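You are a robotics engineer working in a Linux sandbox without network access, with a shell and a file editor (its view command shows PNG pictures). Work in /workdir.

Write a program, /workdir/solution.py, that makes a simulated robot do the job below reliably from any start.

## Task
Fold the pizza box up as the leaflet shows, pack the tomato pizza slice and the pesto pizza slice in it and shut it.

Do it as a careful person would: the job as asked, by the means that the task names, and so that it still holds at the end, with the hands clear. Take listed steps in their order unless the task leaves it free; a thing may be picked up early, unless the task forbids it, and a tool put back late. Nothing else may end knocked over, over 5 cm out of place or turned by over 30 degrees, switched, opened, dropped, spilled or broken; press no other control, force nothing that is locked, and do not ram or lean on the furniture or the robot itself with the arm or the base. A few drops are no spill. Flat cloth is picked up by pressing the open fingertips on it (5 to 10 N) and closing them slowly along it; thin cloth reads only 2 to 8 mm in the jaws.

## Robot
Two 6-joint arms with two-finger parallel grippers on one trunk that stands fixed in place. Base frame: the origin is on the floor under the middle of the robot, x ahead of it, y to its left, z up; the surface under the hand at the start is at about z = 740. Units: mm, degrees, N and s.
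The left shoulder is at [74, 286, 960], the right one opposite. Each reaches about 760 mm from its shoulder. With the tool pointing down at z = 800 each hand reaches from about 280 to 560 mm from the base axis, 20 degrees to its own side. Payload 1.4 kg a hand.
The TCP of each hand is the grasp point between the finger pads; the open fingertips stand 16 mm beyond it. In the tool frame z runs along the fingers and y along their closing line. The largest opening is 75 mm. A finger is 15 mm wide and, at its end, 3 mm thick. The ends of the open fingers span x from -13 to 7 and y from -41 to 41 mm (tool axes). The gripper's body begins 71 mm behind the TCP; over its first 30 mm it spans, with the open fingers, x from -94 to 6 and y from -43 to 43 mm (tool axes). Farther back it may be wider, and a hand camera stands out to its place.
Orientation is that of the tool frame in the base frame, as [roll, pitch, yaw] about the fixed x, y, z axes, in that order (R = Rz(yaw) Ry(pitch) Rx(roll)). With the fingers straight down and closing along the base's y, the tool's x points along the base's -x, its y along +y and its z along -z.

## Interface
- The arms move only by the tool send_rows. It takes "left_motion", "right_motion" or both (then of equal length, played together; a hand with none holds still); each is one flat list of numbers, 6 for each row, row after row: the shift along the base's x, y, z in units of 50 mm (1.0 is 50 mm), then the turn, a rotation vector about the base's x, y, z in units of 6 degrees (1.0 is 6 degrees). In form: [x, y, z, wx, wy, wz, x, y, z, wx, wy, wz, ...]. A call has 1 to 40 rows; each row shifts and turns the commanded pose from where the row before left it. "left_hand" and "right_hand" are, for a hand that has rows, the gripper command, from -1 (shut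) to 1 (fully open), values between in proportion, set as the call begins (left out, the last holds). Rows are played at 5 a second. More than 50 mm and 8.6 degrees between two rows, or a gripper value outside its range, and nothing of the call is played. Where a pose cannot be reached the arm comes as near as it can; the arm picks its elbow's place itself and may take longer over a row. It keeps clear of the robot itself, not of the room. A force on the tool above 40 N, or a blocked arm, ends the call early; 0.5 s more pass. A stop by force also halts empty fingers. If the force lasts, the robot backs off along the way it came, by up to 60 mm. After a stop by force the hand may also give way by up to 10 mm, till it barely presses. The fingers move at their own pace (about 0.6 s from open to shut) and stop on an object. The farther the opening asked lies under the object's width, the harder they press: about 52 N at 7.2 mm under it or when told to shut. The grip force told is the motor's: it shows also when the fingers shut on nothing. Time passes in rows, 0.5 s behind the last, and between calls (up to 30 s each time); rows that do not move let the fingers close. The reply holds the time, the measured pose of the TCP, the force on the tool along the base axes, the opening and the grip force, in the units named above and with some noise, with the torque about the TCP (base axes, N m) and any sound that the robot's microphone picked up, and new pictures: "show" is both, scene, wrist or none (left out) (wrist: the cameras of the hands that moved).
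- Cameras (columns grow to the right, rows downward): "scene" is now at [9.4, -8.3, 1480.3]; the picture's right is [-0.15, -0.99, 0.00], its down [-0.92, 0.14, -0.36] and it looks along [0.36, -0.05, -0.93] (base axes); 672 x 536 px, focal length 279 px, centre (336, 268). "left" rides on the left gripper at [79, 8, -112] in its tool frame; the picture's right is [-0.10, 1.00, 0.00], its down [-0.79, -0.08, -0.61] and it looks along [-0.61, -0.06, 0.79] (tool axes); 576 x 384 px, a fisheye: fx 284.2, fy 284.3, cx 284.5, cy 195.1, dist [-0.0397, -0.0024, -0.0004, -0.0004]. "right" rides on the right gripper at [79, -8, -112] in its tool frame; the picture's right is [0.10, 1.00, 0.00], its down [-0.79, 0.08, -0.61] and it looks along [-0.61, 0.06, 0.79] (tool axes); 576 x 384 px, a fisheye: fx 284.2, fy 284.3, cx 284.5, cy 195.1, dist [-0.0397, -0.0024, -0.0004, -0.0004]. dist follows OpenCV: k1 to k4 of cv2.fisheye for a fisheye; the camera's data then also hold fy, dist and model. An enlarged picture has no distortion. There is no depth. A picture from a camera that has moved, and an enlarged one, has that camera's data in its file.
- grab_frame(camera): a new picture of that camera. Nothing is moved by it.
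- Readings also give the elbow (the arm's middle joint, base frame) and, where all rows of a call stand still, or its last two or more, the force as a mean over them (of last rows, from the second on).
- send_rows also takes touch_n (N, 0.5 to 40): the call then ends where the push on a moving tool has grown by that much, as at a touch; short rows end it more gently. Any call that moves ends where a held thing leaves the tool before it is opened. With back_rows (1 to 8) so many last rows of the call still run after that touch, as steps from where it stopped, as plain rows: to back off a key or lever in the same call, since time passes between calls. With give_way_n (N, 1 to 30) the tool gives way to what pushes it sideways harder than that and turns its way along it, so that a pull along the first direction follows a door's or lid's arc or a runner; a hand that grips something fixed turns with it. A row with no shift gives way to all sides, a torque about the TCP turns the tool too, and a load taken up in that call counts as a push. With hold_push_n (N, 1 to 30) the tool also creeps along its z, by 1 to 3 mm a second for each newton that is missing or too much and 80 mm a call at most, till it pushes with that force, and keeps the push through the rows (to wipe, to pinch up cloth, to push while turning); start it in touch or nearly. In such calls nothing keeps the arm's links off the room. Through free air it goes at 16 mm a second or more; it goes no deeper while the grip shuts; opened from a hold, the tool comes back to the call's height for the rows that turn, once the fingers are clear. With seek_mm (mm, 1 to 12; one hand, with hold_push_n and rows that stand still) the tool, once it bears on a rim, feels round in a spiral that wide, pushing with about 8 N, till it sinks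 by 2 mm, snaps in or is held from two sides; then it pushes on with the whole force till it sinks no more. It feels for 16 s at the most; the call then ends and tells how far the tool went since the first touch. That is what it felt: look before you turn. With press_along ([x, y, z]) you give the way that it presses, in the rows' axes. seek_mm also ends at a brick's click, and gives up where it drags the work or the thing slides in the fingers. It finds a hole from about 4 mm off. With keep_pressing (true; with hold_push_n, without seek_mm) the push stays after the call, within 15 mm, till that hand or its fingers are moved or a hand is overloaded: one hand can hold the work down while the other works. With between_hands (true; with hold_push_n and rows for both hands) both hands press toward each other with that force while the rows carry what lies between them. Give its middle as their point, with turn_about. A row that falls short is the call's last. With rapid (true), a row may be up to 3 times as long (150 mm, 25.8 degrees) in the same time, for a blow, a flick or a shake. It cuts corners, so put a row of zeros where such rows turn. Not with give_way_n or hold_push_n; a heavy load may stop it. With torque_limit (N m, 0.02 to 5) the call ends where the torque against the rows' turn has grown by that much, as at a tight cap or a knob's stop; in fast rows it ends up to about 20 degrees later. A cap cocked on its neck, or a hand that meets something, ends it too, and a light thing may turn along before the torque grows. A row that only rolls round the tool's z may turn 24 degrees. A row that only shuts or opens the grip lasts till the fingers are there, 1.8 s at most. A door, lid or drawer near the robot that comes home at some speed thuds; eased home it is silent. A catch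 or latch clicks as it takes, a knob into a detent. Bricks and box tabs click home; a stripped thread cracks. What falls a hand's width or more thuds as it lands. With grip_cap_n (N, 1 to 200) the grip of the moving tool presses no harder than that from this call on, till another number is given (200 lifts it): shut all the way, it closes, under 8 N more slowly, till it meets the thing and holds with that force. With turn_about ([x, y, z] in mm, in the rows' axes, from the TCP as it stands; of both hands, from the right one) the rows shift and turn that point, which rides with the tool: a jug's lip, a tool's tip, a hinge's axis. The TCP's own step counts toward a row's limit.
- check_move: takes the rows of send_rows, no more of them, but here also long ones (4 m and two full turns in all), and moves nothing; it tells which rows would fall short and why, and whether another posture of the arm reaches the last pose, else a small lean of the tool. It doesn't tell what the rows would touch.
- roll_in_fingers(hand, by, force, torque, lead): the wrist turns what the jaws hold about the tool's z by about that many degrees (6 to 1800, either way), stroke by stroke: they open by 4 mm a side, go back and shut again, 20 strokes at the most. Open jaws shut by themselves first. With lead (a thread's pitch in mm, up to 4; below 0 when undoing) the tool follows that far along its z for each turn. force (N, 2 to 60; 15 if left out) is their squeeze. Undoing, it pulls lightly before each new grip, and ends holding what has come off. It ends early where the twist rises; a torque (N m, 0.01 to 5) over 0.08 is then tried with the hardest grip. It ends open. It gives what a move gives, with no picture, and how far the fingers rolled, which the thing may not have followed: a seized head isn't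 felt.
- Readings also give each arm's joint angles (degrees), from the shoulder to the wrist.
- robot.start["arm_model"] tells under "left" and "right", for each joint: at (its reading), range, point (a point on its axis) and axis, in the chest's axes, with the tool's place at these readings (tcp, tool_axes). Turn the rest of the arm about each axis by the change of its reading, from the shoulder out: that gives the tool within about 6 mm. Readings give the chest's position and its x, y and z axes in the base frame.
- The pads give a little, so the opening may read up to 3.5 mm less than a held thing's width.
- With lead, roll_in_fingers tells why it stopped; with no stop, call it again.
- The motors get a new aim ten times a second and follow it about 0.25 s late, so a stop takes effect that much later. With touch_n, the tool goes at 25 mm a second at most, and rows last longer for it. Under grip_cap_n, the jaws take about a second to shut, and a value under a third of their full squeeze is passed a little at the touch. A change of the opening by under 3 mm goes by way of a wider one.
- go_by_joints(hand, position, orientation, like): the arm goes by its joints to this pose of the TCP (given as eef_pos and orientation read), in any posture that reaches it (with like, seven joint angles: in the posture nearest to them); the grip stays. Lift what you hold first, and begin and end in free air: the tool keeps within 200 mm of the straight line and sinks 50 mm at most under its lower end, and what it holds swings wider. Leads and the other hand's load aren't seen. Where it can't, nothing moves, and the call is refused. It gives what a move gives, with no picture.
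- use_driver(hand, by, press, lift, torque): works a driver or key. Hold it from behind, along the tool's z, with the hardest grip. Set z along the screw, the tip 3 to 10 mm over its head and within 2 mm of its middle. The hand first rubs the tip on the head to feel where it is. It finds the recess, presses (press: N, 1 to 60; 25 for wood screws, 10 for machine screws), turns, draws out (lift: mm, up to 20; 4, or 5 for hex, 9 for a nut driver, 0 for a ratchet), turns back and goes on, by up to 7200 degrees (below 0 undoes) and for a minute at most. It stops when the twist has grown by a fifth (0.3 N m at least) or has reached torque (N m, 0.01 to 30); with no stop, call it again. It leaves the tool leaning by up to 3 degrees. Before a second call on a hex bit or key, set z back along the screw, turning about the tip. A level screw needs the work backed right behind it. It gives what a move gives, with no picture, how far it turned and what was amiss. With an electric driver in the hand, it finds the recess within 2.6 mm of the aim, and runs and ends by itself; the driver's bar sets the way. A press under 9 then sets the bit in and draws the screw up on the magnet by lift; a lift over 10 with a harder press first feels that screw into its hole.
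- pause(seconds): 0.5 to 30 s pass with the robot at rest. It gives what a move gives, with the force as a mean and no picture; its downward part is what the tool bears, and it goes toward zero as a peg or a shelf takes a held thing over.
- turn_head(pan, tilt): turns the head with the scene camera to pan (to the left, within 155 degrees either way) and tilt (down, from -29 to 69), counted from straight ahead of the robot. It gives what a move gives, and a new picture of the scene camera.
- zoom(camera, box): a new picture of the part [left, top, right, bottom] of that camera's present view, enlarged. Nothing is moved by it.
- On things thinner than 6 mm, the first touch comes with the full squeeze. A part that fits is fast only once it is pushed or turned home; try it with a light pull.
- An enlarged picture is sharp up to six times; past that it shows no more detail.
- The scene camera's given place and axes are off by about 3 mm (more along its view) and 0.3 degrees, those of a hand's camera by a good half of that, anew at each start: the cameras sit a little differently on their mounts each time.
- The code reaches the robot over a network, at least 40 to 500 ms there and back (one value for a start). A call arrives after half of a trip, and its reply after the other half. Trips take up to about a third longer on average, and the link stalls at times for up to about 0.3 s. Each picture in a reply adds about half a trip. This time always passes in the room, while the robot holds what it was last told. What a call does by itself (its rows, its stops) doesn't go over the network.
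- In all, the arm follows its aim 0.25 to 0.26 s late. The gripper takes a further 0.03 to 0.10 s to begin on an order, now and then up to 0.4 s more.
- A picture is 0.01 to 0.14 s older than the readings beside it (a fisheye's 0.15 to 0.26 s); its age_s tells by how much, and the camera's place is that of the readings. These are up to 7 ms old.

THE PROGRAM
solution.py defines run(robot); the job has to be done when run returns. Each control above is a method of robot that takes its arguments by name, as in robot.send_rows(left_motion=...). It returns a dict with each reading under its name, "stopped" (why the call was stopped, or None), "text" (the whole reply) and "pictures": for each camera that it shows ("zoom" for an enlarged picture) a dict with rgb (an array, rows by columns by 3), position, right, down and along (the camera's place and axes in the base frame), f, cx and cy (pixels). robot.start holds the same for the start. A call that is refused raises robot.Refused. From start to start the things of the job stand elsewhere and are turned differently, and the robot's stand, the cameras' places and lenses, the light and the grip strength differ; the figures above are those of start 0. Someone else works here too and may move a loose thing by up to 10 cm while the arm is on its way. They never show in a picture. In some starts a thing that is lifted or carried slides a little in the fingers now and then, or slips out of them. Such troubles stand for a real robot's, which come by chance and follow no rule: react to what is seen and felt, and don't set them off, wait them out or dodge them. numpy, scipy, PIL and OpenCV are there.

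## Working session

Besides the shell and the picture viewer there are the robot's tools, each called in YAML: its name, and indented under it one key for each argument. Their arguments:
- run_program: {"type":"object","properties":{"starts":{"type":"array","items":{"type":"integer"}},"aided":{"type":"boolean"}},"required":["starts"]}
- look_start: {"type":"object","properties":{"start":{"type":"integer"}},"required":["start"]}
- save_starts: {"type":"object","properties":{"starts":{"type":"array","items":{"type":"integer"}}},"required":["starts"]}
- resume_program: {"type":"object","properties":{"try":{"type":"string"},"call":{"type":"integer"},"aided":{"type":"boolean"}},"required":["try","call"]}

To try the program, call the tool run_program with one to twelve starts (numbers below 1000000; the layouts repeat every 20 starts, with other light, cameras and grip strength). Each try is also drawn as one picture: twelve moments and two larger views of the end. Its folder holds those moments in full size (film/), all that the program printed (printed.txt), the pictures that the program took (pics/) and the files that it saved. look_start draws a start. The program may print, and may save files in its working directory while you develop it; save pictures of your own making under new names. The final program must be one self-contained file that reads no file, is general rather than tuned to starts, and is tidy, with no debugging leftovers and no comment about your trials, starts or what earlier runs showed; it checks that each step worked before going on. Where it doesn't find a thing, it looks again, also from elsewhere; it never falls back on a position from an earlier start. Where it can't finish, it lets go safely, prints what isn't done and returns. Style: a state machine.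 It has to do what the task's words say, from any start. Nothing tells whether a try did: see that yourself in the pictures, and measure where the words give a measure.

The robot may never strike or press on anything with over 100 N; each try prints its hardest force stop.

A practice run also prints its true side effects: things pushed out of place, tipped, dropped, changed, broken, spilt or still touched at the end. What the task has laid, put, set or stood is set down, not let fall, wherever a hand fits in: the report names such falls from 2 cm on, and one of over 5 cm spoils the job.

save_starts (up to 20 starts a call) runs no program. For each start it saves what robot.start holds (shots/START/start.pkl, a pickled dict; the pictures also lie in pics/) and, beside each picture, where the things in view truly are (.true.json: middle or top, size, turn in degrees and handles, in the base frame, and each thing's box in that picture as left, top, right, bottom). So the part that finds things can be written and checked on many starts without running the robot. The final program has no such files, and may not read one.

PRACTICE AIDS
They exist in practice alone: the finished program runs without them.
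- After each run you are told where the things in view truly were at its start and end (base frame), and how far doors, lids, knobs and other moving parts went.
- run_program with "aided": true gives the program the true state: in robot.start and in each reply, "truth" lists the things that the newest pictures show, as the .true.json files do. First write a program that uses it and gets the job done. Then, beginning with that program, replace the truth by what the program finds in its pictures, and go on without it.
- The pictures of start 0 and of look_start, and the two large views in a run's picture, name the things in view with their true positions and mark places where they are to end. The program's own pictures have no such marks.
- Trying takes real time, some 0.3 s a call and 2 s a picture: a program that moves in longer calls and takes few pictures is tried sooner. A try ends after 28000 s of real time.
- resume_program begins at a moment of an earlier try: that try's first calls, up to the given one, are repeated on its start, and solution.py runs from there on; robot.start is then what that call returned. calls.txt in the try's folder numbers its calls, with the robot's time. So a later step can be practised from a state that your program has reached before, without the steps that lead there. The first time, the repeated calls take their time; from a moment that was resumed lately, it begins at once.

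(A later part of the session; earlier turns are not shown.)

```bash
cd /workdir; cat src/d_sight.py src/e_motion.py src/f_folds.py
```

```text
# --------------------------------------------------------------------------- seeing


class Picture:
    """A picture with its lens and the place that the readings give for its camera."""

    def __init__(self, data):
        self.data = data
        self.frame = Frame(np.array([data['right'], data['down'], data['along']]).T,
                           np.array(data['position']))
        self.rgb = cv2.GaussianBlur(data['rgb'].astype(np.float32), (0, 0), 0.8)
        self.size = vec(*self.rgb.shape[1::-1])
        self.focal = vec(data['f'], data.get('fy', data['f']))
        self.centre = vec(data['cx'], data['cy'])
        self.fisheye = data.get('model') == 'fisheye'

    def stretch(self, angle):
        return 1 + sum(k * angle ** (2 * i + 2) for i, k in enumerate(self.data['dist']))

    def project(self, points):
        """Pixels of points given in the camera's frame."""
        if not self.fisheye:
            return points[..., :2] / np.maximum(points[..., 2:], 1) * self.focal + self.centre
        radius = np.linalg.norm(points[..., :2], axis=-1, keepdims=True) + 1e-9
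        angle = np.arctan2(radius, points[..., 2:])
        return points[..., :2] / radius * angle * self.stretch(angle) * self.focal + self.centre

    def rays(self, pixels):
        flat_ = (pixels - self.centre) / self.focal
        if not self.fisheye:
            return unit(np.concatenate([flat_, np.ones_like(flat_[..., :1])], -1))
        radius = np.linalg.norm(flat_, axis=-1, keepdims=True) + 1e-9
        angle = radius
        for _ in range(4):
            angle = radius / self.stretch(angle)
        return np.concatenate([flat_ / radius * np.sin(angle), np.cos(angle)], -1)

    def shows(self, pixels, border=3):
        return ((pixels > border) & (pixels < self.size - 1 - border)).all(-1)

    def sample(self, pixels):
        """Colours at pixels; black outside the picture."""
        grid = pixels.reshape(len(pixels), -1, 2).astype(np.float32)
        colours = cv2.remap(self.rgb, grid, None, cv2.INTER_LINEAR, borderValue=0)
        return colours.reshape(pixels.shape[:-1] + (3,))


def image_normals(view, points, along, outward):
    """Pixels of edge points, and the unit normals of the edges there, pointing outward."""
    pixels = view(points)
    normals = unit((view(points + 0.3 * along) - pixels)[:, ::-1] * (1, -1))
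    side = np.sign(((view(points + 0.3 * outward) - pixels) * normals).sum(1))
    return pixels, normals * side[:, None]


def find_lens_shift(picture, tool, width):
    """How far a hand's camera sits from its given place, from the outline of the fingers."""
    rows = []
    for side in (-1, 1):
        for f in np.linspace(0.05, 1, 10):
            rows.append([(6, side * (width / 2 + 3 + 4.1 * f), -1 - 23 * f), (0, side * 0.18, -1), side * Y])
            rows.append([(-6 - 16 * f, side * (width / 2 + 0.2 - 0.45 * f), -1 - 23 * f), (-0.7, 0, -1), -side * Y])
        rows += [[(6, side * (width / 2 + y), -0.2), Y, Z] for y in (1.2, 1.5, 1.8)]
    points, along, outward = np.array(rows, float).transpose(1, 0, 2)
    to_camera = picture.frame.inverse() * tool
    shift = np.zeros(3)
    for reach in (12, 6, 3, 2):
        def view(p):
            return picture.project(to_camera(p - shift))
        pixels, normals = image_normals(view, points, along, outward)
        steps = np.arange(-reach - 1, reach + 1.1, 0.25)
        light = picture.sample(pixels[:, None] + normals[:, None] * steps[:, None]).mean(2)
        rise = (light[:, 8:] - light[:, :-8]) * (light[:, :-8] < 90)
        peak = rise.max(1)
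        near = np.abs(np.arange(rise.shape[1]) - rise.argmax(1)[:, None]) < 8
        mass = np.maximum(rise - 0.6 * peak[:, None], 0) * near
        offset = mass @ steps[4:-4] / (mass.sum(1) + 1e-9)
        slope = np.stack([((view(points - 0.1 * v) - pixels) * normals).sum(1) * 10 for v in np.eye(3)], 1)
        change = np.zeros(3)
        for i in range(5):
            weight = (peak > 10) / (1 + ((offset - slope @ change) / max(0.4, reach / 3 / (1 + i))) ** 2)
            change = np.linalg.solve(slope.T @ (slope * weight[:, None]) + 0.02 * np.eye(3),
                                     slope.T @ (weight * offset) - 0.02 * shift)
        shift = shift + change
    return shift


def redness(colours):
    return np.log((colours[..., 0] + 8) / (colours[..., 1] + 8))


class Palette:
    """Tells card from table in one camera's pictures, by the ratio of red to green."""

    def __init__(self):
        self.card, self.table = 0.19, -0.11

    def learn(self, colours):
        """Takes the two hues from colours of which most are card or table."""
        hues = redness(colours[colours.max(-1) > 70])
        card, table = self.card, self.table
        for _ in range(4):
            parts = [hues[np.abs(hues - hue) < (card - table) / 2] for hue in (card, table)]
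            if min(map(len, parts)) < 40:
                return
            card, table = map(np.median, parts)
        if card - table > 0.2:
            self.card, self.table = float(card), float(table)

    def level(self, colours):
        """1 for the card's hue, -1 for the table's."""
        return (2 * redness(colours) - self.card - self.table) / (self.card - self.table)

    def classes(self, colours):
        """1 for card, -1 for table, 0 for anything else."""
        level, lit = self.level(colours), colours.max(-1) > 50
        return lit * (((level > 0.35) & (level < 3)).astype(int) - ((level < -0.5) & (level > -2.2)))


class Fit(namedtuple('Fit', 'x P index agree judged')):
    def good(self, share=0.6):
        return self.agree.sum() >= max(30, share * self.judged.sum())


FAR, NEAR = (36, 22, 12, 6, 3, 3), (14, 8, 4, 3)
PLACE, ANGLES = slice(0, 4), slice(4, 18)
OFFSETS = {'left': slice(18, 24), 'right': slice(24, 30), 'scene': slice(30, 36)}


class Belief:
    """Kalman estimate of the box's place, its crease angles and each camera's errors."""

    def __init__(self, arms):
        self.arms = arms
        self.x = np.zeros(36)
        self.x[3] = 740
        joints = [0.5, 0.8, 1.2, 1.3, 1.2, 1.5]
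        self.P = np.diag(np.r_[300, 300, 90, 1, [0.3] * 14, joints, joints, 3, 3, 3, [0.3] * 3] ** 2)
        self.palettes = {name: Palette() for name in OFFSETS}

    @property
    def box(self):
        return flat(*self.x[PLACE])

    def angle(self, name):
        return self.x[4 + CREASES.index(name)]

    def doubt(self, name):
        k = 4 + CREASES.index(name)
        return math.sqrt(self.P[k, k])

    def expect(self, name, angle, doubt):
        """Forget what was known of a crease and start from a guess."""
        k = 4 + CREASES.index(name)
        self.P[k], self.P[:, k] = 0, 0
        self.x[k], self.P[k, k] = angle, doubt ** 2

    def loosen(self, part, doubts):
        self.P[part, part] += np.diag(np.square(doubts))

    def panel(self, name):
        return self.box * panel_frames(self.x[ANGLES])[NAMES.index(name)]

    def tool(self, hand):
        arm = self.arms[hand]
        return arm.chain.forward(arm.links(self.x[OFFSETS[hand]]))[0]

    def camera(self, name, picture, x):
        """The camera's true frame, and its twist (turn, shift at the origin) per unit of error."""
        errors = x[OFFSETS[name]]
        if name == 'scene':
            frame = Frame(turn_matrix(errors[3:]) @ picture.frame.R, picture.frame.t + errors[:3])
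            turns = np.r_[np.zeros((3, 3)), np.radians(np.eye(3))]
            return frame, turns, np.r_[np.eye(3), np.cross(frame.t, turns[3:])]
        arm = self.arms[name]
        tool, axes, points = arm.chain.forward(arm.links(errors))
        mount = arm.reading.inverse() * picture.frame
        turns = np.radians(axes)
        return tool * Frame(mount.R, mount.t + arm.lens_shift), turns, np.cross(points, turns)

    def outline(self, name, picture, x):
        """The model's edge points that the camera sees, in the box frame, and what lies behind."""
        frames = panel_frames(x[ANGLES])
        to_camera = self.camera(name, picture, x)[0].inverse() * flat(*x[PLACE])
        eye = to_camera.inverse().t
        R, t = (np.array(part)[PATTERN.owner] for part in zip(*frames))
        local = np.einsum('nji,nj->ni', R, eye - t) - PATTERN.points
        facing = (local * PATTERN.outward).sum(1) > 0
        own = PATTERN.points + Z * (HALF * np.sign(local[:, 2]) * np.where(facing, -1, 1))[:, None]
        points = np.einsum('nij,nj->ni', R, own) + t
        seen = to_camera(points)
        k = np.flatnonzero(picture.shows(picture.project(seen)) & (seen[:, 2] > 20))
        points, rays = points[k], points[k] - eye
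        along, outward = (np.einsum('nij,nj->ni', R[k], v[k]) for v in (PATTERN.along, PATTERN.outward))
        aside = unit(np.cross(rays, along))
        aside *= np.sign((aside * outward).sum(1))[:, None]
        distance = np.linalg.norm(rays, axis=1)
        beside = [rays + d * aside for d in (-0.7, 1, 1 + 5 * distance[:, None] / picture.focal[0])]
        reach, _ = PATTERN.cast(frames, eye, np.concatenate(beside), np.tile(PATTERN.owner[k], 3))
        gap = (reach.reshape(3, -1) - 1) * distance
        keep = (gap[0] > -2) & (gap[1:].min(0) > 8)
        on_table = np.isinf(gap[1:]).all(0)
        keep &= on_table | np.isfinite(gap[1:]).all(0)
        return k[keep], own[k][keep], along[keep], aside[keep], facing[k][keep], on_table[keep]

    def linearise(self, name, picture, x, index, own, normals):
        """Where edge points fall along their image normals, and its slope to the state."""
        frames, box = panel_frames(x[ANGLES]), flat(*x[PLACE])
        camera, turns, shifts = self.camera(name, picture, x)
        owner = PATTERN.owner[index]
        R, t = (np.array(part)[owner] for part in zip(*frames))
        points = box(np.einsum('nij,nj->ni', R, own) + t)
        to_camera = camera.inverse()

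        def across(p):
            return (picture.project(to_camera(p)) * normals).sum(1)

        value = across(points)
        pull = np.stack([across(points + 0.1 * v) - value for v in np.eye(3)], 1) * 10
        moment = np.cross(points, pull)
        slope = np.zeros((len(points), len(x)))
        slope[:, [0, 1, 3]] = pull
        slope[:, 2] = np.radians(np.cross(points - box.t, pull)[:, 2])
        hinges = [(box * f, PANELS[c]) for f, c in zip(frames[1:], CREASES)]
        axes = np.radians([f.R @ p.axis for f, p in hinges])
        pivots = np.array([f(p.hinge) for f, p in hinges])
        slope[:, ANGLES] = (moment @ axes.T + pull @ np.cross(pivots, axes).T) * PATTERN.carries[owner]
        slope[:, OFFSETS[name]] = -(moment @ turns.T + pull @ shifts.T)
        return value, slope, points

    def find_edges(self, name, picture, pixels, normals, reach):
        """Where card gives way to table along each normal: offset, found, and judgeable."""
        palette = self.palettes[name]
        steps = np.arange(-reach - 3, reach + 3.1, 0.5)
        colours = picture.sample(pixels[:, None] + normals[:, None] * steps[:, None])
        palette.learn(colours[:, [0, -1]])
        kind = palette.classes(colours)
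        tint = colours[..., 0] - colours[..., 1] * math.exp((palette.card + palette.table) / 2)
        drop = tint[:, 4:-8] - tint[:, 8:-4]
        score = drop * ((kind[:, :-12] == 1) & (kind[:, 12:] == -1))
        best = np.clip((score / (1 + (steps[6:-6] / reach) ** 2)).argmax(1), 1, score.shape[1] - 2)
        before, peak, after = (drop[np.arange(len(best)), best + d] for d in (-1, 0, 1))
        fine = np.clip(0.5 * (before - after) / np.minimum(before - 2 * peak + after, -1e-6), -1, 1)
        found = score[np.arange(len(best)), best] > 4
        return steps[6:-6][best] + 0.5 * fine, found, (kind[:, 0] != 0) & (kind[:, -1] != 0)

    def fit(self, name, picture, start=None, reaches=FAR):
        """Best state for a picture: the state, its covariance, and which edge points agree."""
        x = (self.x if start is None else start).copy()
        prior = np.linalg.inv(self.P)
        for reach in reaches:
            index, own, along, aside, facing, on_table = self.outline(name, picture, x)
            index, own, along, aside, facing = (v[on_table] for v in (index, own, along, aside, facing))
            if len(index) < 10:
                return Fit(self.x, self.P, index, np.zeros(len(index), bool), np.zeros(len(index), bool))
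            box, to_camera = flat(*x[PLACE]), self.camera(name, picture, x)[0].inverse()
            points = self.linearise(name, picture, x, index, own, np.zeros(2))[2]
            pixels, normals = image_normals(lambda p: picture.project(to_camera(p)), points,
                                            along @ box.R.T, aside @ box.R.T)
            offset, found, judged = self.find_edges(name, picture, pixels, normals, reach)
            goal = (pixels * normals).sum(1) + offset
            for i in range(3):
                value, slope, _ = self.linearise(name, picture, x, index, own, normals)
                miss, spread = goal - value, max(0.7, reach / 4 / (1 + i / 2))
                weight = found * np.where(facing, 0.1, 0.3) / (spread * (1 + (miss / spread) ** 2)) ** 2
                information = slope.T @ (slope * weight[:, None]) + prior
                x = x + np.linalg.solve(information, slope.T @ (weight * miss) - prior @ (x - self.x))
        agree = found & (np.abs(miss) < 1.5)
        return Fit(x, np.linalg.inv(information), index, agree, judged | agree)

    def search(self, name, picture, radius, turns):
        """The state with the box moved to where its silhouette best matches the picture."""
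        cell, x = 2.5, self.x.copy()
        camera, box = self.camera(name, picture, x)[0], self.box

        def grid(half):
            steps = np.arange(-round(half / cell), round(half / cell) + 1) * cell
            return np.stack([*np.meshgrid(steps, steps + 70), np.full((len(steps),) * 2, HALF)], -1)

        seen = camera.inverse()(box(grid(300 + radius)))
        kind = self.palettes[name].classes(picture.sample(picture.project(seen))) * (seen[..., 2] > 20)
        kind, points, eye = kind.astype(np.float32), grid(300), box.inverse()(camera.t)
        which = PATTERN.cast(panel_frames(x[ANGLES]), eye, points.reshape(-1, 3) - eye)[1]
        shape = (which >= 0).reshape(points.shape[:2]).astype(np.float32)
        band = np.ones((11, 11), np.uint8)
        template = 2 * shape - 0.8 * cv2.erode(shape, band) - cv2.dilate(shape, band)
        middle, best = (len(shape) - 1) / 2, (-np.inf,)
        for yaw in turns:
            spin = cv2.getRotationMatrix2D((middle, middle), -float(yaw), 1)
            turned = cv2.warpAffine(template, spin, template.shape)
            score = (3 * cv2.matchTemplate(kind, turned, cv2.TM_CCORR)
                     - cv2.matchTemplate(np.abs(kind), np.abs(turned), cv2.TM_CCORR))
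            _, peak, _, where = cv2.minMaxLoc(score)
            best = max(best, (peak, yaw, where))
        moved = box * flat(*(np.array(best[2]) - (len(score) - 1) / 2) * cell, 0) * swing(70 * Y, Z, best[1])
        x[:3] = *moved.t[:2], x[2] + best[1]
        return x

    def mismatch(self, name, picture, x):
        """How many sampled pixels show card where the state has table, or the reverse."""
        pixels = np.stack(np.meshgrid(*(np.arange(2, size - 2, 4.0) for size in picture.size)), -1).reshape(-1, 2)
        kind = self.palettes[name].classes(picture.sample(pixels[None])[0])
        camera = flat(*x[PLACE]).inverse() * self.camera(name, picture, x)[0]
        which = PATTERN.cast(panel_frames(x[ANGLES]), camera.t, picture.rays(pixels[kind != 0]) @ camera.R.T)[1]
        return int(((which >= 0) != (kind[kind != 0] > 0)).sum())

    def settle(self, name, picture, fit):
        """Tries other angles for each crease that is in doubt."""
        for k, crease in enumerate(CREASES, ANGLES.start):
            if self.doubt(crease) > 15:
                starts = [np.where(np.arange(len(fit.x)) == k, angle, fit.x) for angle in range(0, 121, 10)]
                start = min(starts, key=lambda x: self.mismatch(name, picture, x))
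                fit = min(fit, self.fit(name, picture, start, NEAR), key=lambda f: self.mismatch(name, picture, f.x))
        return fit

    def update(self, name, picture):
        """Takes in a picture. Returns the fit, or None if the box is not recognised in it."""
        bent = np.abs(self.x[ANGLES]) > 3
        self.loosen(ANGLES, bent * 1.5)
        known = self.P.copy()
        fit = self.settle(name, picture, self.fit(name, picture))
        if not fit.good(0.8):
            self.loosen(ANGLES, bent * 10)
            self.loosen(OFFSETS[name], [0.5] * 6)
            self.loosen(PLACE, [3, 3, 1, 0])
            fit = max(fit, self.fit(name, picture), key=lambda f: f.agree.sum() - 8 * (f is not fit))
        if not fit.good():
            start = self.search(name, picture, 130, range(-36, 37, 3))
            fit = self.fit(name, picture, start, NEAR)
            if not fit.good() or (fit.x - self.x) @ np.linalg.solve(self.P, fit.x - self.x) > 30:
                self.loosen(PLACE, [60, 60, 20, 0])
                fit = self.fit(name, picture, start, NEAR)
            fit = self.settle(name, picture, fit)
        self.P = known
        if not fit.good():
            return None
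        self.x, self.P = fit.x, fit.P
        return fit
# --------------------------------------------------------------------------- moving


class Trouble(Exception):
    """A step did not go as planned."""


def between(a, b, share):
    return Frame(turn_matrix(turn_vector(b.R @ a.R.T) * share) @ a.R, a.t + (b.t - a.t) * share)


class Body:
    """Moves the hands through poses in the base frame and keeps the belief up to date."""

    def __init__(self, robot):
        self.robot = robot
        self.arms = {hand: Arm(hand, robot.start) for hand in HANDS}
        self.belief = Belief(self.arms)
        self.lead = {hand: np.zeros(6) for hand in HANDS}
        self.aimed = {hand: self.arms[hand].q for hand in HANDS}
        for hand, arm in self.arms.items():
            arm.lens_shift = find_lens_shift(Picture(robot.start['pictures'][hand]), arm.reading, arm.width)

    def take(self, reply):
        for hand, arm in self.arms.items():
            before = arm.q
            arm.read(reply)
            moved = np.abs(arm.q - before)
            drift = min(0.07, 0.02 * moved.max()) + 0.003 * moved
            self.belief.loosen(OFFSETS[hand], drift * vec(1, 1, 1, 2, 2, 2))
        self.reply = reply
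        return reply

    def command_for(self, hand, pose):
        """The command that brings the true tool to a pose, through slack, drag and softness."""
        chain = self.arms[hand].chain
        q, margin = chain.inverse(pose)
        if margin < 0:
            raise Trouble('a pose of the %s hand is out of reach' % hand)
        q = q - self.belief.x[OFFSETS[hand]] - chain.sag(q)
        if pose.push is None:
            self.lead[hand] = np.clip(self.lead[hand] + 4 * (q - self.aimed[hand]), -PLAY - DRAG, PLAY + DRAG)
            extra = self.lead[hand]
        else:
            self.lead[hand] = self.lead[hand] * 0
            extra = np.degrees(chain.torques(q, pose.push, pose.at) / STIFFNESS)
        self.aimed[hand] = q
        return chain.forward(q + extra)[0]

    def pushing(self, hand):
        """The force that the fingertips exert, from how far the joints trail their command."""
        arm = self.arms[hand]
        tool, axes, points = arm.chain.forward(arm.q)
        weight = 1 / (DRAG * STIFFNESS)
        levers = np.cross(axes, tool.t - points) / 1000
        torques = np.radians(arm.chain.inverse(arm.command)[0] - arm.q) * STIFFNESS
        return np.linalg.lstsq(levers * weight[:, None], torques * weight, rcond=None)[0]

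    def rows(self, hand, commands, step, angle):
        rows, last = [], self.arms[hand].command
        for goal in commands:
            count = max(1, math.ceil(np.linalg.norm(goal(-TIP) - last(-TIP)) / step),
                        math.ceil(np.linalg.norm(turn_vector(goal.R @ last.R.T)) / angle))
            rows += [between(last, goal, (i + 1) / count) for i in range(count)]
            last = goal
        return rows or [last]

    def send(self, plans, count, options):
        for hand, plan in plans.items():
            arm, rows = self.arms[hand], []
            for i in range(count):
                goal = plan[min(i, len(plan) - 1)]
                rows += [*(goal(-TIP) - arm.command(-TIP)) / 50, *turn_vector(goal.R @ arm.command.R.T) / 6]
                arm.command = goal
                if i < len(plan) - 1:
                    arm.follow(arm.chain.inverse(goal)[0])
            options[hand + '_motion'] = [float(v) for v in rows]
        return self.take(self.robot.send_rows(**options))

    def move(self, step=20, angle=6, still=0, widths=None, cap=None, show=None, **ways):
        """Plays each hand's list of poses; widths are set as the move begins."""
        plans = {hand: [self.command_for(hand, pose) for pose in poses] for hand, poses in ways.items()}
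        options = {hand + '_hand': max(-1.0, min(1.0, float(2 * width / OPEN - 1)))
                   for hand, width in (widths or {}).items()}
        if cap:
            options['grip_cap_n'] = cap
        while True:
            plans = {hand: self.rows(hand, plan, step + 0.01, angle + 0.01) for hand, plan in plans.items()}
            count = max(map(len, plans.values())) + still
            reply = self.send(plans, min(count, 40), dict(options, show=show) if show and count <= 40 else options)
            played, options = min(count, 40), {}
            if reply['stopped']:
                for hand, arm in self.arms.items():
                    plans.setdefault(hand, [arm.command])
                    arm.command = arm.reading
                if 'left the tool' not in reply['stopped']:
                    raise Trouble('the arm stopped: %s' % reply['stopped'])
                played = int(re.search(r'\d+', reply['stopped']).group()) - 1
            elif 'out of reach' in reply['text']:
                for hand in plans:
                    self.arms[hand].command = self.arms[hand].reading
                raise Trouble('the arm fell short of a pose')
            elif played == count:
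                return reply
            plans = {hand: plan[played:] or plan[-1:] for hand, plan in plans.items()}

    def route(self, hand, goal, floor):
        """Poses from here to a goal, by the joints, with the fingertips lifted over a floor."""
        chain, here = self.arms[hand].chain, self.belief.tool(hand)

        def lifted(pose):
            return chain.nearest(Pose(pose.R, pose.t + Z * max(0, floor - pose.t[2])))

        ends = [lifted(here), lifted(goal)]
        first, last = (chain.inverse(p)[0] for p in ends)
        count = math.ceil(np.abs(last - first).max() / 8)
        way = [chain.forward(first + (last - first) * (i + 1) / count)[0] for i in range(count - 1)]
        return [ends[0]] + [lifted(pose) for pose in way] + [ends[1], goal]

    def look(self, hand, reply=None):
        reply = reply or self.move(show='wrist', **{hand: []})
        self.picture = Picture(reply['pictures'][hand])
        fit = self.belief.update(hand, self.picture)
        if fit is None:
            raise Trouble('the %s camera does not show the box as expected' % hand)
        return fit

# --------------------------------------------------------------------------- folding a flat panel up

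LENGTH = {'side': 36.5, 'wing': 29.0, 'flap': 28.6, 'inner': 33.5}


class Grasp(namedtuple('Grasp', 'flip pitch')):
    """Hand poses with the jaws across a crease.

    In a crease's frame the origin is on the hinge, +x points to the panel that is folded and
    +z up. A positive roll leans the hand the way the panel folds.
    """

    def axes(self, roll):
        down = np.array([self.flip * Y, self.flip * X, -Z]).T
        return turn(-Y, roll) @ turn(X, self.pitch) @ down

    def heel(self):
        """How far the pitch puts a fingertip's corner below its middle."""
        return 6 * abs(sin(self.pitch))

    def astride(self, inner, width, roll, height=0.0, press=None, share=1.0):
        """The inner fingertip at x = inner and some height over the card, or pressing on it."""
        R = self.axes(roll)
        tip = vec(inner, 0, HALF + height + self.heel() + 3 * sin(max(roll, 0)))
        at = -self.flip * Y * width / 2
        return Pose(R, tip - R @ at, None if press is None else -Z * press, at * share)

    def under(self, outer, width, roll, push=None):
        """The outer fingertip at the point outer = (x, z)."""
        R = self.axes(roll)
        return Pose(R, vec(outer[0], 0, outer[1]) - R @ Y * self.flip * width / 2, push)


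def raised(pose, height):
    return Pose(pose.R, pose.t + Z * height)


def drawn_back(pose, distance):
    return Pose(pose.R, pose.t - pose.R @ Z * distance)
```

```bash
cd /workdir; for f in dev/dbg.py dev/x1.py dev/zlib.py dev/zs.py; do echo "#### $f"; cat $f; done
```

```text
#### dev/dbg.py
import pickle, base64, io, time
T0=time.time(); CALLS=open('calltimes.txt','w')
np.set_printoptions(precision=1,suppress=True,linewidth=200)
_log=open('log.txt','w')
def log(*a):
    _log.write(' '.join(str(x) for x in a)+'\n'); _log.flush()
TN={'right side':'side+','left side':'side-','right front ear':'front ear+','left front ear':'front ear-','right back ear':'back ear+','left back ear':'back ear-','front wall':'front','wall top':'top','inner wall':'inner','back wall':'back','lid':'lid','right lid wing':'wing+','left lid wing':'wing-','lid flap':'flap'}
SH=lambda n:n.replace('front ear','fe').replace('back ear','be')
def truth(r): return {t['name'].replace('pizza box ','').replace('pizza box','box'):t for t in r.get('truth',[])}
def tangles(r): return {TN[n]:t['now'] for n,t in truth(r).items() if n in TN}
def tstr(r,only=None):
    b=truth(r).get('box')
    return ('T(%d,%d,%d,%d,%d) '%(*b['centre'][:2],b['centre'][2]-741,b['yaw'],b['tilt']) if b else 'T ')+' '.join('%s=%d'%(SH(n),round(a)) for n,a in sorted(tangles(r).items()) if abs(a)>1.5 and (not only or any(o in n for o in only)))
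def bstr(B,only=None): return 'B(%.0f,%.0f,%.1f) '%tuple(B.x[:3])+' '.join('%s=%d'%(SH(n),round(B.angle(n))) for n in sorted(CREASES) if abs(B.angle(n))>1.5 and (not only or any(o in n for o in only)))
class Spy:
    """counts calls, logs notes"""
    def __init__(s,robot,n=0): s.r=robot; s.start=robot.start; s.Refused=robot.Refused; s.n=n
    def __getattr__(s,name):
        def call(**k):
            t=time.time(); r=getattr(s.r,name)(**k); s.n+=1; CALLS.write('%d %s at %.1f took %.1f sim %.1f pics %d\n'%(s.n,name,t-T0,time.time()-t,r.get('time_s',0),len(r.get('pictures') or {}))); CALLS.flush()
            if name!='check_move':
              for l in r['text'].split('\n'):
                if not l.startswith(('time_s','left_','right_','chest','head pan','left joints allow','right joints allow','stops so far')) and name!='zoom': log('  NOTE',s.n,l[:200])
            return r
        return call
def overlay(B,name,pic,fit=None):
    im=cv2.resize(pic.data['rgb'],None,fx=2,fy=2,interpolation=cv2.INTER_CUBIC); x=B.x if fit is None else fit.x
    idx,own,al,asd,fac,ont=B.outline(name,pic,x)
    if len(idx):
      pts=B.linearise(name,pic,x,idx,own,np.zeros(2))[2]; u=pic.project(B.camera(name,pic,x)[0].inverse()(pts))
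      good=set(fit.index[fit.agree]) if fit else set()
      for i,p,o in zip(idx,u,ont): cv2.circle(im,(int(p[0]*2+1),int(p[1]*2+1)),2,(0,0,255) if i in good else (255,0,0) if o else (255,0,255),-1)
    return im
def save(job,tag):
    r=job.robot; job.robot=None; rep=job.__dict__.pop('reply',None); job.__dict__.pop('picture',None)
    pickle.dump((r.n,freeze(job)),open('cp_%s.pkl'%tag,'wb')); job.robot=r; job.reply=rep; log('== checkpoint',tag,'call',r.n)
def freeze(o):
    if isinstance(o,(Frame,Pose)): return ('@',type(o).__name__,[freeze(v) for v in o])
    if isinstance(o,np.ndarray): return ('#',o.tolist())
    if isinstance(o,np.generic): return o.item()
    if isinstance(o,dict): return {k:freeze(v) for k,v in o.items()}
    if isinstance(o,list): return [freeze(v) for v in o]
    if isinstance(o,tuple) and hasattr(o,'_fields'): return ('@',type(o).__name__,[freeze(v) for v in o])
    if hasattr(o,'__dict__') and type(o).__name__ in globals(): return ('$',type(o).__name__,freeze(o.__dict__))
    return o
def thaw(o):
    if isinstance(o,tuple) and o and isinstance(o[0],str):
        if o[0]=='@': return globals()[o[1]](*[thaw(v) for v in o[2]])
        if o[0]=='#': return np.array(o[1])
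        if o[0]=='$':
            c=globals()[o[1]]; r=c.__new__(c); r.__dict__.update(thaw(o[2])); return r
    if isinstance(o,dict): return {k:thaw(v) for k,v in o.items()}
    if isinstance(o,list): return [thaw(v) for v in o]
    return o
def restore(robot):
    n,st=pickle.loads(base64.b64decode(CHECKPOINT)); job=thaw(st); job.robot=Spy(robot,n); job.belief.arms=job.arms; job.reply=robot.start
    return job
#### dev/x1.py
class Job(Body):
    def crease(s,name,along=0):
        p=PANELS[name]; n=np.cross(Z,p.axis)
        return s.belief.panel(p.parent)*Frame(np.array([n,-p.axis,Z]).T,p.hinge-p.axis*along)
    def see(s,h,tag='',reply=None):
        f=s.look(h,reply); log(tag,'see',s.robot.n,h[0],'%d/%d'%(f.agree.sum(),f.judged.sum()),bstr(s.belief),'|',tstr(s.reply))
    def cheat(s):
        for n,a in tangles(s.reply).items(): s.belief.expect(n,a,2)
    def do(s,h,C,tag,*way,width=None,pic=True,**k):
        r=s.move(**{h:[placed(C,p) for p in way]},widths=None if width is None else {h:width},show='wrist' if pic and tag else None,**k)
        if tag:
            t=C.inverse()*s.belief.tool(h); a=s.arms[h]; y=t.R@Y*np.sign(t.R[0,1])
            log('  ',tag,s.robot.n,'in',t.t-y*a.width/2,'w',a.width,'g',a.squeeze,'roll %.0f'%bearing(y[0],y[2]),'F',C.R.T@s.pushing(h),'|%.0f|'%np.linalg.norm(a.force),tstr(r,s.only),'lag',(a.chain.inverse(a.command)[0]-a.q).round().astype(int),'%.0fmm'%np.linalg.norm(a.command(-TIP)-a.reading(-TIP)))
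    def here(s,h,C): return Pose(*(C.inverse()*s.belief.tool(h)))
    def choose(s,h,C,poses,pitches=(0,)):
        best=max(((min(s.arms[h].chain.inverse(placed(C,p))[1] for p in poses(g)),g) for g in [Grasp(f,p) for f in(1,-1) for p in pitches]),key=lambda v:min(v[0],10)-abs(v[1].pitch)*.2+v[0]*.01)
        log('  choose',best); return best[1]
    def visit(s,h,C,pose,width,floor=800):
        s.move(**{h:s.route(h,placed(C,pose),floor)},widths={h:width},step=40,angle=8)
    def release(s,h,C,name,guess,view,doubt=8):
        p=s.here(h,C); s.do(h,C,'',raised(p,4),drawn_back(raised(p,4),30),view,step=12)
        s.belief.loosen(PLACE,[10,10,3,0]); s.belief.expect(name,guess,doubt); s.see(h,'after')
    def strokes(s,h,name,along=0,inner=-3):
        s.only=[name] if name!='inner' else ['inner','top']; L=LENGTH[name.strip('+-')]; C=s.crease(name,along); d=70-L
        g=s.choose(h,C,lambda g:[g.astride(-d,75,-3,55),g.astride(-d,75,14),g.astride(-3,36,32)],(0,-10,10,-20,20))
        s.visit(h,C,g.astride(-d,75,-3,55),75,790); s.see(h); C=s.crease(name,along)
        s.do(h,C,'',g.astride(-d,75,-3,8)); s.see(h); C=s.crease(name,along)
        s.do(h,C,'',g.astride(-d,75,-3,-2)); s.do(h,C,'',g.astride(-d,75,-3,0,14,.7))
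        s.do(h,C,'shut',g.astride(-d,68,-3,0,14,.8),width=0,cap=8,still=3)
        w=s.arms[h].width; s.do(h,C,'',g.astride(-d,w,-2,0,22))
        s.do(h,C,'roll',g.astride(-d,w,14,0,22,1.2),width=w-10,cap=18)
        s.do(h,C,'',g.astride(-d,75,14,0,5),width=75,still=1)
        s.release(h,C,name,7,g.astride(-20,75,0,45),3); C=s.crease(name,along); w=L+8.5-inner; L=L-inner-3; i=inner+3; C=C*flat(i,0,0)
        s.do(h,C,'',g.astride(-3,w,-2,8),width=w); s.see(h); C=s.crease(name,along)*flat(i,0,0)
        s.do(h,C,'',g.astride(-3,w,-2,-2)); s.do(h,C,'',g.astride(-3,w,-2,0,16,.8))
        s.do(h,C,'shut',g.astride(-3,L+1.5,-2,0,18,.9),width=L-9,cap=14,still=3)
        s.do(h,C,'roll',g.astride(-1,L,8,0,20),g.astride(-1,L,20,0,18),g.astride(-1,L,32,0,14),cap=18,angle=4)
        s.do(h,C,'',g.astride(-1,L+14,32,0,3),width=L+14,cap=200)
        s.release(h,C,name,16,g.astride(-20,w,0,45),5)
    def pinch(s,h,name,along=0,lean=22,end=36):
        s.only=[name]; L=LENGTH[name.strip('+-')]; C=s.crease(name,along); th=s.belief.angle(name)
        def plan(g,th):
            edge=vec(L*cos(th)+1.5*sin(th),L*sin(th)-1.5*cos(th)); depth=min((edge[1]+1.5-3*sin(lean)-g.heel()-1)/cos(lean),22)
            O=edge-depth*vec(sin(lean),cos(lean)); m=90-lean-th; wf=depth*np.tan(np.radians(m))+3/cos(m); return O,wf
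        def poses(g):
            O,wf=plan(g,th); p=g.under(O,wf,-lean); return [g.under(O+(8,25),wf+10,-lean),p,placed(swing(0*X,-Y,lean+end),p)]
        g=s.choose(h,C,poses,(0,-10,10,-20,20)); O,wf=plan(g,th); w=wf+10
        s.visit(h,C,g.under(O+(10,14),w,-lean),w,770); s.see(h); C=s.crease(name,along); O,wf=plan(g,s.belief.angle(name)); log('  plan',O,wf)
        s.do(h,C,'under',g.under(O+(7,1),w,-lean),g.under(O+(-1,0),w,-lean),step=8)
        s.do(h,C,'pinch',g.under(O,wf,-lean,-4*Z),width=0,cap=200,still=3)
        p=s.here(h,C); arc=lambda a,F:Pose(*placed(swing(0*X,-Y,a),p)[:2],-Z*F)
        s.do(h,C,'turn',*[arc(a,5) for a in np.linspace(0,lean+end,8)[1:]],angle=5)
        for i in range(getattr(s,'hold',0)): s.take(s.robot.pause(seconds=30))
        s.do(h,C,'back',*[arc(a,5) for a in np.linspace(lean+end,lean+end-35,5)[1:]],angle=5)
        s.do(h,C,'',s.here(h,C),width=30)
        s.release(h,C,name,63,g.astride(-45,30,0,65))
    def lever(s,h,name,goal,along=0,hold=0):
        s.only=[name]; L=LENGTH[name.strip('+-')]; C=s.crease(name,along); r=L*.65; inner=-L-6
        def at(g,th,press=None,height=0):
            o=vec(r*cos(th)+1.5*sin(th)-inner,r*sin(th)-1.5*cos(th)-3); w=np.linalg.norm(o); return g.astride(inner,w,bearing(*o),height,press,.8),w
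        g=s.choose(h,C,lambda g:[g.astride(inner,75,20,40)]+[at(g,t)[0] for t in(90,120,goal)],(0,-10,10,-20,20))
        s.visit(h,C,g.astride(inner,75,20,22),75,795); s.see(h); C=s.crease(name,along)
        s.do(h,C,'',g.astride(inner,75,20,-2)); s.do(h,C,'',g.astride(inner,75,20,0,12))
        ths=np.linspace(20,goal,200); ws=np.array([at(g,t)[1] for t in ths]); n=int((72-ws[-1])/3.4)
        for i,w in enumerate(np.linspace(72,ws[-1],n+1)):
            th=np.interp(-w,-ws,ths); roll=max(20,bearing(*(at(g,th)[0].R@Y*g.flip)[[0,2]])) if th<120 else bearing(*(at(g,th)[0].R@Y*g.flip)[[0,2]])
            s.do(h,C,'lever %d %.0f'%(th,w) if (n-i)%3==0 else '',g.astride(inner,w,roll,0,20,.8),width=w,cap=200)
        if hold: s.take(s.robot.pause(seconds=hold))
        p=s.here(h,C); s.do(h,C,'',Pose(p.R,p.t+Z*6+X*4),Pose(p.R,p.t+Z*20+X*16),width=w+16,step=6); s.do(h,C,'',s.here(h,C),width=60)
        s.release(h,C,name,goal-60,g.astride(-60,60,0,75),20)
    def drag(s,h,x,y,yaw,spot=(0,30),press=4):
        s.only=None; C=s.belief.box*flat(*spot,0,HALF); D=flat(x,y,yaw,s.belief.x[3])*flat(*spot,0,HALF); C=C*flat(0,0,90); D=D*flat(0,0,90)
        g=s.choose(h,C,lambda g:[g.astride(-37.5,75,0,50),placed(C.inverse()*D,g.astride(-37.5,75,0))])
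        s.visit(h,C,g.astride(-37.5,75,0,50),75); s.see(h); C=s.belief.box*flat(*spot,90,HALF)
        s.do(h,C,'',g.astride(-37.5,75,0,-1)); p=g.astride(-37.5,75,0,0,press,0); s.do(h,C,'',p)
        F=unit(D.t-C.t)*press*.45-Z*press; s.do(h,HOME,'',*[placed(between(C,D,f),p)._replace(push=F) for f in np.linspace(0,1,6)[1:]],step=8,angle=2); goal=placed(D,p); add=0*X
        for i in range(3):
            e=(goal.t-s.belief.tool(h).t)*(1,1,0); log('  drag err',e)
            if np.linalg.norm(e)<4: break
            add=add+e; s.do(h,HOME,'',Pose(goal.R,goal.t+add,F),step=8)
        s.do(h,C,'',s.here(h,C)._replace(push=-Z*press))
        s.belief.x[:3]=x,y,yaw; s.belief.loosen(PLACE,[10,10,3,0]); p=s.here(h,D); s.do(h,D,'',raised(p,4),raised(p,55)); s.see(h,'dragged')
    def park(s,h):
        sg=1 if h=='left' else -1
        s.move(**{h:s.route(h,Pose(turn(Z,sg*20)@np.diag([-1.,1,-1]),vec(270,sg*420,930)),860)},step=45,angle=8,widths={h:75})
    def ear(s,name,hands=HANDS,goal=150,hold=15,press=5):
        sx=1 if name[-1]=='+' else -1; ey=1 if name.startswith('back') else -1; s.only=[name,'side'+name[-1]]
        frame=lambda:s.belief.box*flat(81.5*sx,83.2*ey,90*ey)
        def at(flip,a,z=24,out=0,push=None): return placed(flat(0,0,a*sx*ey),Pose(np.array([flip*X,-flip*Y,-Z]).T,vec(31,-out*sx*ey,z),push))
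        e0=s.belief.angle(name)
        def margin(h,f):
            qs=[s.arms[h].chain.inverse(placed(frame(),p)) for p in[at(f,e0,60)]+[at(f,a) for a in np.linspace(e0,goal,7)]]
            return min(m for q,m in qs) if np.abs(np.diff([q[5] for q,m in qs])).max()<90 else -99
        opts=sorted(((margin(h,f),h,f) for h in hands for f in(1,-1)),reverse=True); log(name,[(round(m),h,f) for m,h,f in opts]); m,h,f=opts[0]
        if getattr(s,'busy','left')!=h: s.park(getattr(s,'busy','left'))
        s.busy=h; C=frame(); out=17*cos(s.belief.angle('side'+name[-1]))
        s.visit(h,C,at(f,e0,55,out),36,810); s.see(h); C=frame(); e0=s.belief.angle(name)
        s.do(h,C,'',at(f,e0,24,out),step=12); s.do(h,C,'pinch',at(f,e0,24,0),width=0,cap=200,still=2)
        for a0,a1 in((e0,goal/2),(goal/2,goal)): s.do(h,C,'turn',*[at(f,a,push=-Z*press) for a in np.linspace(a0,a1,9)[1:]],angle=8.5)
        if hold: s.take(s.robot.pause(seconds=hold))
        s.do(h,C,'back',*[at(f,a,push=-Z*2) for a in np.linspace(goal,goal-50,6)[1:]],angle=8.5)
        s.do(h,C,'',s.here(h,C),width=24); s.do(h,C,'clear',raised(s.here(h,C),50)); s.cheat(); s.belief.loosen(PLACE,[10,10,3,0]); s.see(h,'after')
    def use(s,h):
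        if getattr(s,'busy','left')!=h: s.park(getattr(s,'busy','left'))
        s.busy=h
    def holdbox(s,y=15,lean=20,press=20):
        h='left'; C=s.belief.box*flat(0,y,-90,HALF); g=s.choose(h,C,lambda g:[g.astride(0,0,lean,70),g.astride(0,0,lean)],(0,-10,10))
        s.visit(h,C,g.astride(0,0,lean,70),0,820); s.see(h); C=s.belief.box*flat(0,y,-90,HALF)
        s.do(h,C,'',g.astride(0,0,lean,-1)); s.do(h,C,'hold',g.astride(0,0,lean,0,press))
    def follow(s,h,C,tag,poses,limit=14,gain=1,**k):
        for p in poses:
            F=C.R.T@s.pushing(h)*gain; F[1]=0; F*=min(1,limit/np.linalg.norm(F)); s.do(h,C,'%s %s'%(tag,p.t[[0,2]].round()),p._replace(push=F),step=6,angle=4,**k)
def begin(robot):
    if CHECKPOINT: return restore(robot)
    j=Job(Spy(robot)); B=j.belief; r=j.robot.grab_frame(camera='scene'); T=truth(r)['box']; B.x[:3]=T['centre'][:2]+[T['yaw']]; B.P[:3,:3]=np.diag([2,2,.5]); return j
def run(robot):
    j=begin(robot)
    try: main(j); save(j,'end')
    except Trouble as e:
        log('TROUBLE',e,j.robot.n); pic=j.__dict__.get('picture'); save(j,'fail')
        if pic is not None: pickle.dump(pic.data,open('failpic.pkl','wb'))
#### dev/zlib.py
LENGTH['top']=40.3
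def corner(L,th): return vec(L*cos(th)+1.5*sin(th),L*sin(th)-1.5*cos(th))
def span(L,th,inner,roll):
    I=vec(inner,1.5+3*sin(max(roll,0))); u,v=vec(cos(roll),sin(roll)),vec(-sin(roll),cos(roll))
    pts=np.array([corner(r,th)-I for r in np.linspace(0,L,60)]); ok=pts@v>=-3*(th<40)-3*(th<8)
    return (pts[ok]@u).max() if ok.any() else pts[-1]@u
def lag(s,h,C,p):
    ch=s.arms[h].chain; p=placed(C,p); q=ch.inverse(p)[0]; return np.degrees(ch.torques(q,p.push,p.at)/STIFFNESS)
def stroke(s,h,name,goal=153,N=22,P=5,S=14,hold=0,along=0,pitches=(0,-10,10),R=28,first=22):
    s.only=[name] if name!='top' else ['inner','top','front']; L=LENGTH[name.strip('+-')]; a=s.arms[h]
    def plan(th):
        E=corner(L,th); d=min(12,E[1]+1.5)
        for inner in np.arange(-60,0,.5):
            V=E-(inner,1.5); r0=bearing(*V)-math.degrees(math.asin(d/np.linalg.norm(V)))
            if math.sqrt(V@V-d*d)<70: return inner,r0,d
    C=s.crease(name,along); th0=s.belief.angle(name); inner,r0,d=plan(th0)
    g=s.choose(h,C,lambda g:[g.astride(inner,75,r0,45),g.astride(inner,75,r0),g.astride(inner,40,R)],pitches)
    trim=np.zeros(3)
    def at(w,r,n,share,p): return g.astride(inner,w,r,0,n,share)._replace(push=vec(-p,0,-n)+trim*min(1,n/N))
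    s.visit(h,C,g.astride(inner,75,r0,30),75,790); s.see(h); C=s.crease(name,along); inner,r0,d=plan(s.belief.angle(name))
    s.do(h,C,'',g.astride(inner,75,r0,8)); s.see(h); C=s.crease(name,along); th0=s.belief.angle(name); inner,r0,d=plan(th0)
    low=d<12; r0-=low*.5; log('  stroke',name,'th0 %.0f inner %.0f r0 %.1f'%(th0,inner,r0),'lag',lag(s,h,C,at(70,first,N,1.3,P)))
    s.do(h,C,'',g.astride(inner,75,r0,-1),step=3); s.do(h,C,'',at(75,r0,N*.7,.6 if low else 1,0),step=4)
    s.do(h,C,'',at(71,r0,N,.75 if low else 1,P*.7),width=55,cap=5,still=3,step=4)
    if np.linalg.norm(a.force)<N*.5: log(s.reply['text']); raise Trouble('no press')
    trim+=np.clip((vec(-P*.7,0,-N)-C.R.T@s.pushing(h))*(1,0,1),-5,5); log('   trim',trim)
    if th0<4:
        s.do(h,C,'set',at(a.width,r0,N,.85,P),pic=False,step=3)
        s.do(h,C,'squeeze',at(a.width,r0,N,.85,P),width=L+4,cap=S,pic=False,still=1)
        s.do(h,C,'lift',at(a.width-2,first,N,1.4,P),angle=6,step=12); r=first
    else:
        th,r=th0,r0; way=[]
        while r<R and th<goal:
            th+=2; V=corner(L,th)-(inner,1.5); r=max(r,bearing(*V)-math.degrees(math.asin(d/np.linalg.norm(V)))); way.append((th,min(r,R)))
            if th>90: break
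        w=span(L,th,inner,r); r=min(r,R)
        s.do(h,C,'A %d %.0f %.0f'%(th,r,w),*[at(span(L,t,inner,q),q,N,1.3,P) for t,q in way[2::3]+way[-1:]],width=min(w-3,51),cap=S+2,angle=4,step=6)
        if th0>20:
            ths=np.arange(th,goal+.1,1); rs=np.minimum(R,np.maximum(r*(ths<100),[bearing(*(corner(.78*L,t)-(inner,1.5))) for t in ths])); ws=np.array([span(L,t,inner,q) for t,q in zip(ths,rs)])
            n=max(1,int((min(w-3,51)-ws[-1])/6))
            for w in np.linspace(min(w-3,51),ws[-1],n+1)[1:]:
                t=np.interp(-w,-ws,ths); r=np.interp(t,ths,rs); s.do(h,C,'B %d %.0f %.0f'%(t,r,w),at(w,r,N,1 if t<120 else .7,P),width=w-1.5,cap=30,pic=w<ws[-1]+1,step=3,angle=2)
            if hold: s.take(s.robot.pause(seconds=hold))
    w=a.width; s.do(h,C,'',at(min(75,w+20),r,N*.7,1,0),width=min(75,w+20),step=8,cap=200); s.do(h,C,'',at(75,r,6,1,0),width=75,step=6)
    p=s.here(h,C); s.do(h,C,'',raised(p,4),raised(p,14),g.astride(inner,75,r0,35),step=12); s.belief.loosen(PLACE,[5,5,2,0]); r=s.move(show='wrist',**{h:[]}); s.cheat(); s.see(h,'REST',r)
def carry(s,h,x,y,yaw,sx=-1):
    s.use(h); s.only=None; at=lambda f,z:Pose(np.array([f*Y,f*X,-Z]).T,vec(81.5*sx,0,z)); D=flat(x,y,yaw,s.belief.x[3]); C=s.belief.box
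    m,f=max((min(s.arms[h].chain.inverse(placed(F,at(f,24)))[1] for F in(C,D)),f) for f in(1,-1))
    s.visit(h,C,at(f,55),36,810); s.see(h); C=s.belief.box
    s.do(h,C,'',at(f,24),step=12); s.do(h,C,'',at(f,24),width=0,cap=200,still=2)
    s.do(h,HOME,'',*[placed(between(C,D,k),at(f,24)) for k in np.linspace(0,1,5)[1:]],step=10,angle=3)
    s.belief.x[:3]=x,y,yaw; s.belief.loosen(PLACE,[6,6,3,0]); s.do(h,D,'',at(f,24),width=30,still=1); s.do(h,D,'',at(f,75)); s.see(h,'carried')

def front(j):
    h='right'; j.only=['inner','top','front']; C=j.crease('front')
    path=[(70,1,-35,0),(64,14,-35,0),(56,30,-35,0),(44,44,-35,0),(28,54,-35,36),(12,59,-35,36),(-3,60,-35,36),(-14,57,-30,36),(-22,51,-20,36),(-26,44,-10,36),(-27,35,0,36),(-26,26,0,36),(-24,18,0,36)]
    P=lambda g,x,z,r,w:Pose(g.axes(r),vec(x+w/2*cos(r),0,z+g.heel()+w/2*sin(r)))
    g=j.choose(h,C,lambda g:[P(g,*p) for p in path],(0,-10,10,-20,20))
    j.holdbox(y=35); j.visit(h,C,P(g,95,30,-35,0),0,790); j.see(h); C=j.crease('front')
    j.do(h,C,'under',P(g,88,2,-35,0),P(g,72,1,-35,0),step=8); save(j,'under')
    for p in path: j.follow(h,C,'plough',[P(g,*p)],width=p[3])
    save(j,'over')
    for w in (24,14,0): j.do(h,C,'squeeze',P(g,4-max(w,10),17,0,max(w,10))._replace(push=-Z*6),width=w,cap=200,still=2,step=4)
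    j.do(h,C,'open',j.here(h,C),width=30); j.do(h,C,'clear',raised(j.here(h,C),60)); p=j.belief.tool('left'); j.move(left=[raised(p,4),raised(p,70)],step=12); j.cheat(); j.see(h,'after')
def fold(j,h,name,goal,rest,hold=20):
    for i in range(7):
        th=j.belief.angle(name)
        if th>rest: return
        stroke(j,h,name,goal=goal,N=27 if th<4 else 20,P=5,S=14.5,hold=hold if th>20 else 0,R=26)
#### dev/zs.py
def stroke(s,h,name,goal,N=22,P=4.5,S=15,hold=0,R=24,D=20,along=0):
    s.only=[name] if name!='top' else ['inner','top','front']; L=LENGTH[name.strip('+-')]; a=s.arms[h]; tops=[]
    def plan(th):
        E=corner(L,th); d=min(D,E[1]+1.5)
        for inner in np.arange(-50,0,.5):
            V=E-(inner,1.5); r0=bearing(*V)-math.degrees(math.asin(d/np.linalg.norm(V)))
            if math.sqrt(V@V-d*d)<70: return inner,(r0-.5 if th<15 else max(r0,0))
    C=s.crease(name,along); th0=s.belief.angle(name); inner,r0=plan(th0)
    g=s.choose(h,C,lambda g:[g.astride(inner,75,r0,45),g.astride(inner,75,r0),g.astride(inner,40,R)],(0,-10,10))
    trim=np.zeros(3)
    def at(w,r,n,share,p):
        q=g.astride(inner,w,r,0,n,share)._replace(push=vec(-p,0,-n)+trim*min(1,n/N)); W=placed(C,q); ch=a.chain; j=ch.inverse(W)[0]
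        far=np.linalg.norm(ch.forward(j+lag(s,h,C,q))[0](-TIP)-W.t+W.R@TIP); return q._replace(push=q.push*min(1,130/far))
    s.visit(h,C,g.astride(inner,75,r0,25),75,790); s.see(h); C=s.crease(name,along); inner,r0=plan(s.belief.angle(name))
    s.do(h,C,'',g.astride(inner,75,r0,8)); s.see(h); C=s.crease(name,along); th0=s.belief.angle(name); inner,r0=plan(th0); b0=s.belief.x[:2].copy()
    low=th0<15; note=''; r=r0
    try:
        s.do(h,C,'',g.astride(inner,75,r0,-1),at(75,r0,N*.7,.6 if low else 1,0),step=5)
        s.do(h,C,'soft',at(71,r0,N*.85,.7 if low else 1,P*.5),width=58,cap=5,still=2,step=5,pic=False)
        if th0<4: inner=max(inner,(C.inverse()*s.belief.tool(h))(-g.flip*Y*a.width/2)[0])
        s.do(h,C,'',at(a.width,r0,N*.9,.85 if low else 1,P),step=6)
        trim+=np.clip((vec(-P,0,-N*.9)-C.R.T@s.pushing(h))*(1,0,1),-4,4)
        tip=corner(.78*L,goal)-(inner,1.5); wf=np.linalg.norm(tip); rf=min(R,bearing(*tip)); first=th0<10 or not goal
        s.do(h,C,'squeeze',at(a.width,r0,N,.9 if low else 1,P),width=L+4 if first else wf,cap=S if th0<10 else S-1.5,pic=False,still=2,step=5); note='g%.0f w%.0f'%(a.squeeze,a.width)
        for r in ([9,19] if first else [14,R]):
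            w=a.width; s.do(h,C,'roll %d'%r,at(a.width-1,r,N,1.4,P),angle=3,step=8); tops.append(round(tangles(s.reply).get(name,-99)))
            if first and a.squeeze<3: break
        if not first and a.width<span(L,100,inner,R):
            s.do(h,C,'more %.0f'%wf,at(a.width-2,r,N,1.2,P),cap=22,angle=3,step=4,still=2); r=rf; tops.append(round(tangles(s.reply).get(name,-99)))
            s.do(h,C,'flat %.0f'%rf,at(wf,r,N*.8,.7,P/2),angle=3,step=4,still=1); tops.append(round(tangles(s.reply).get(name,-99)))
            if hold: s.take(s.robot.pause(seconds=hold))
        w=a.width; s.do(h,C,'',at(w,r,N*.5,1,0),step=8); s.do(h,C,'',at(min(75,w+25),r,4,1,0),width=min(75,w+25),step=6,cap=200)
    except Trouble as e:
        note+=' STOP '+str(e)[40:80]; s.do(h,C,'',s.here(h,C),width=min(75,a.width+15),cap=200)
    p=s.here(h,C); s.do(h,C,'',raised(p,4),raised(p,14),g.astride(inner,75,r0,40),step=12); s.belief.loosen(PLACE,[10,10,3,0]); r=s.move(show='wrist',widths={h:75},**{h:[]}); s.cheat(); s.see(h,'REST',r)
    log('RES',name,'N%d S%.1f'%(N,S),'th0 %.0f'%th0,tops,'rest %.0f'%s.belief.angle(name),'shift %.0f'%np.linalg.norm(s.belief.x[:2]-b0),note)
def fold(j,h,name,goal,rest,hold=0):
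    for i in range(8):
        if j.belief.angle(name)>rest: return
        stroke(j,h,name,goal,hold=hold,along=[0,15,-15][i%3]*(j.belief.angle(name)<4))
```

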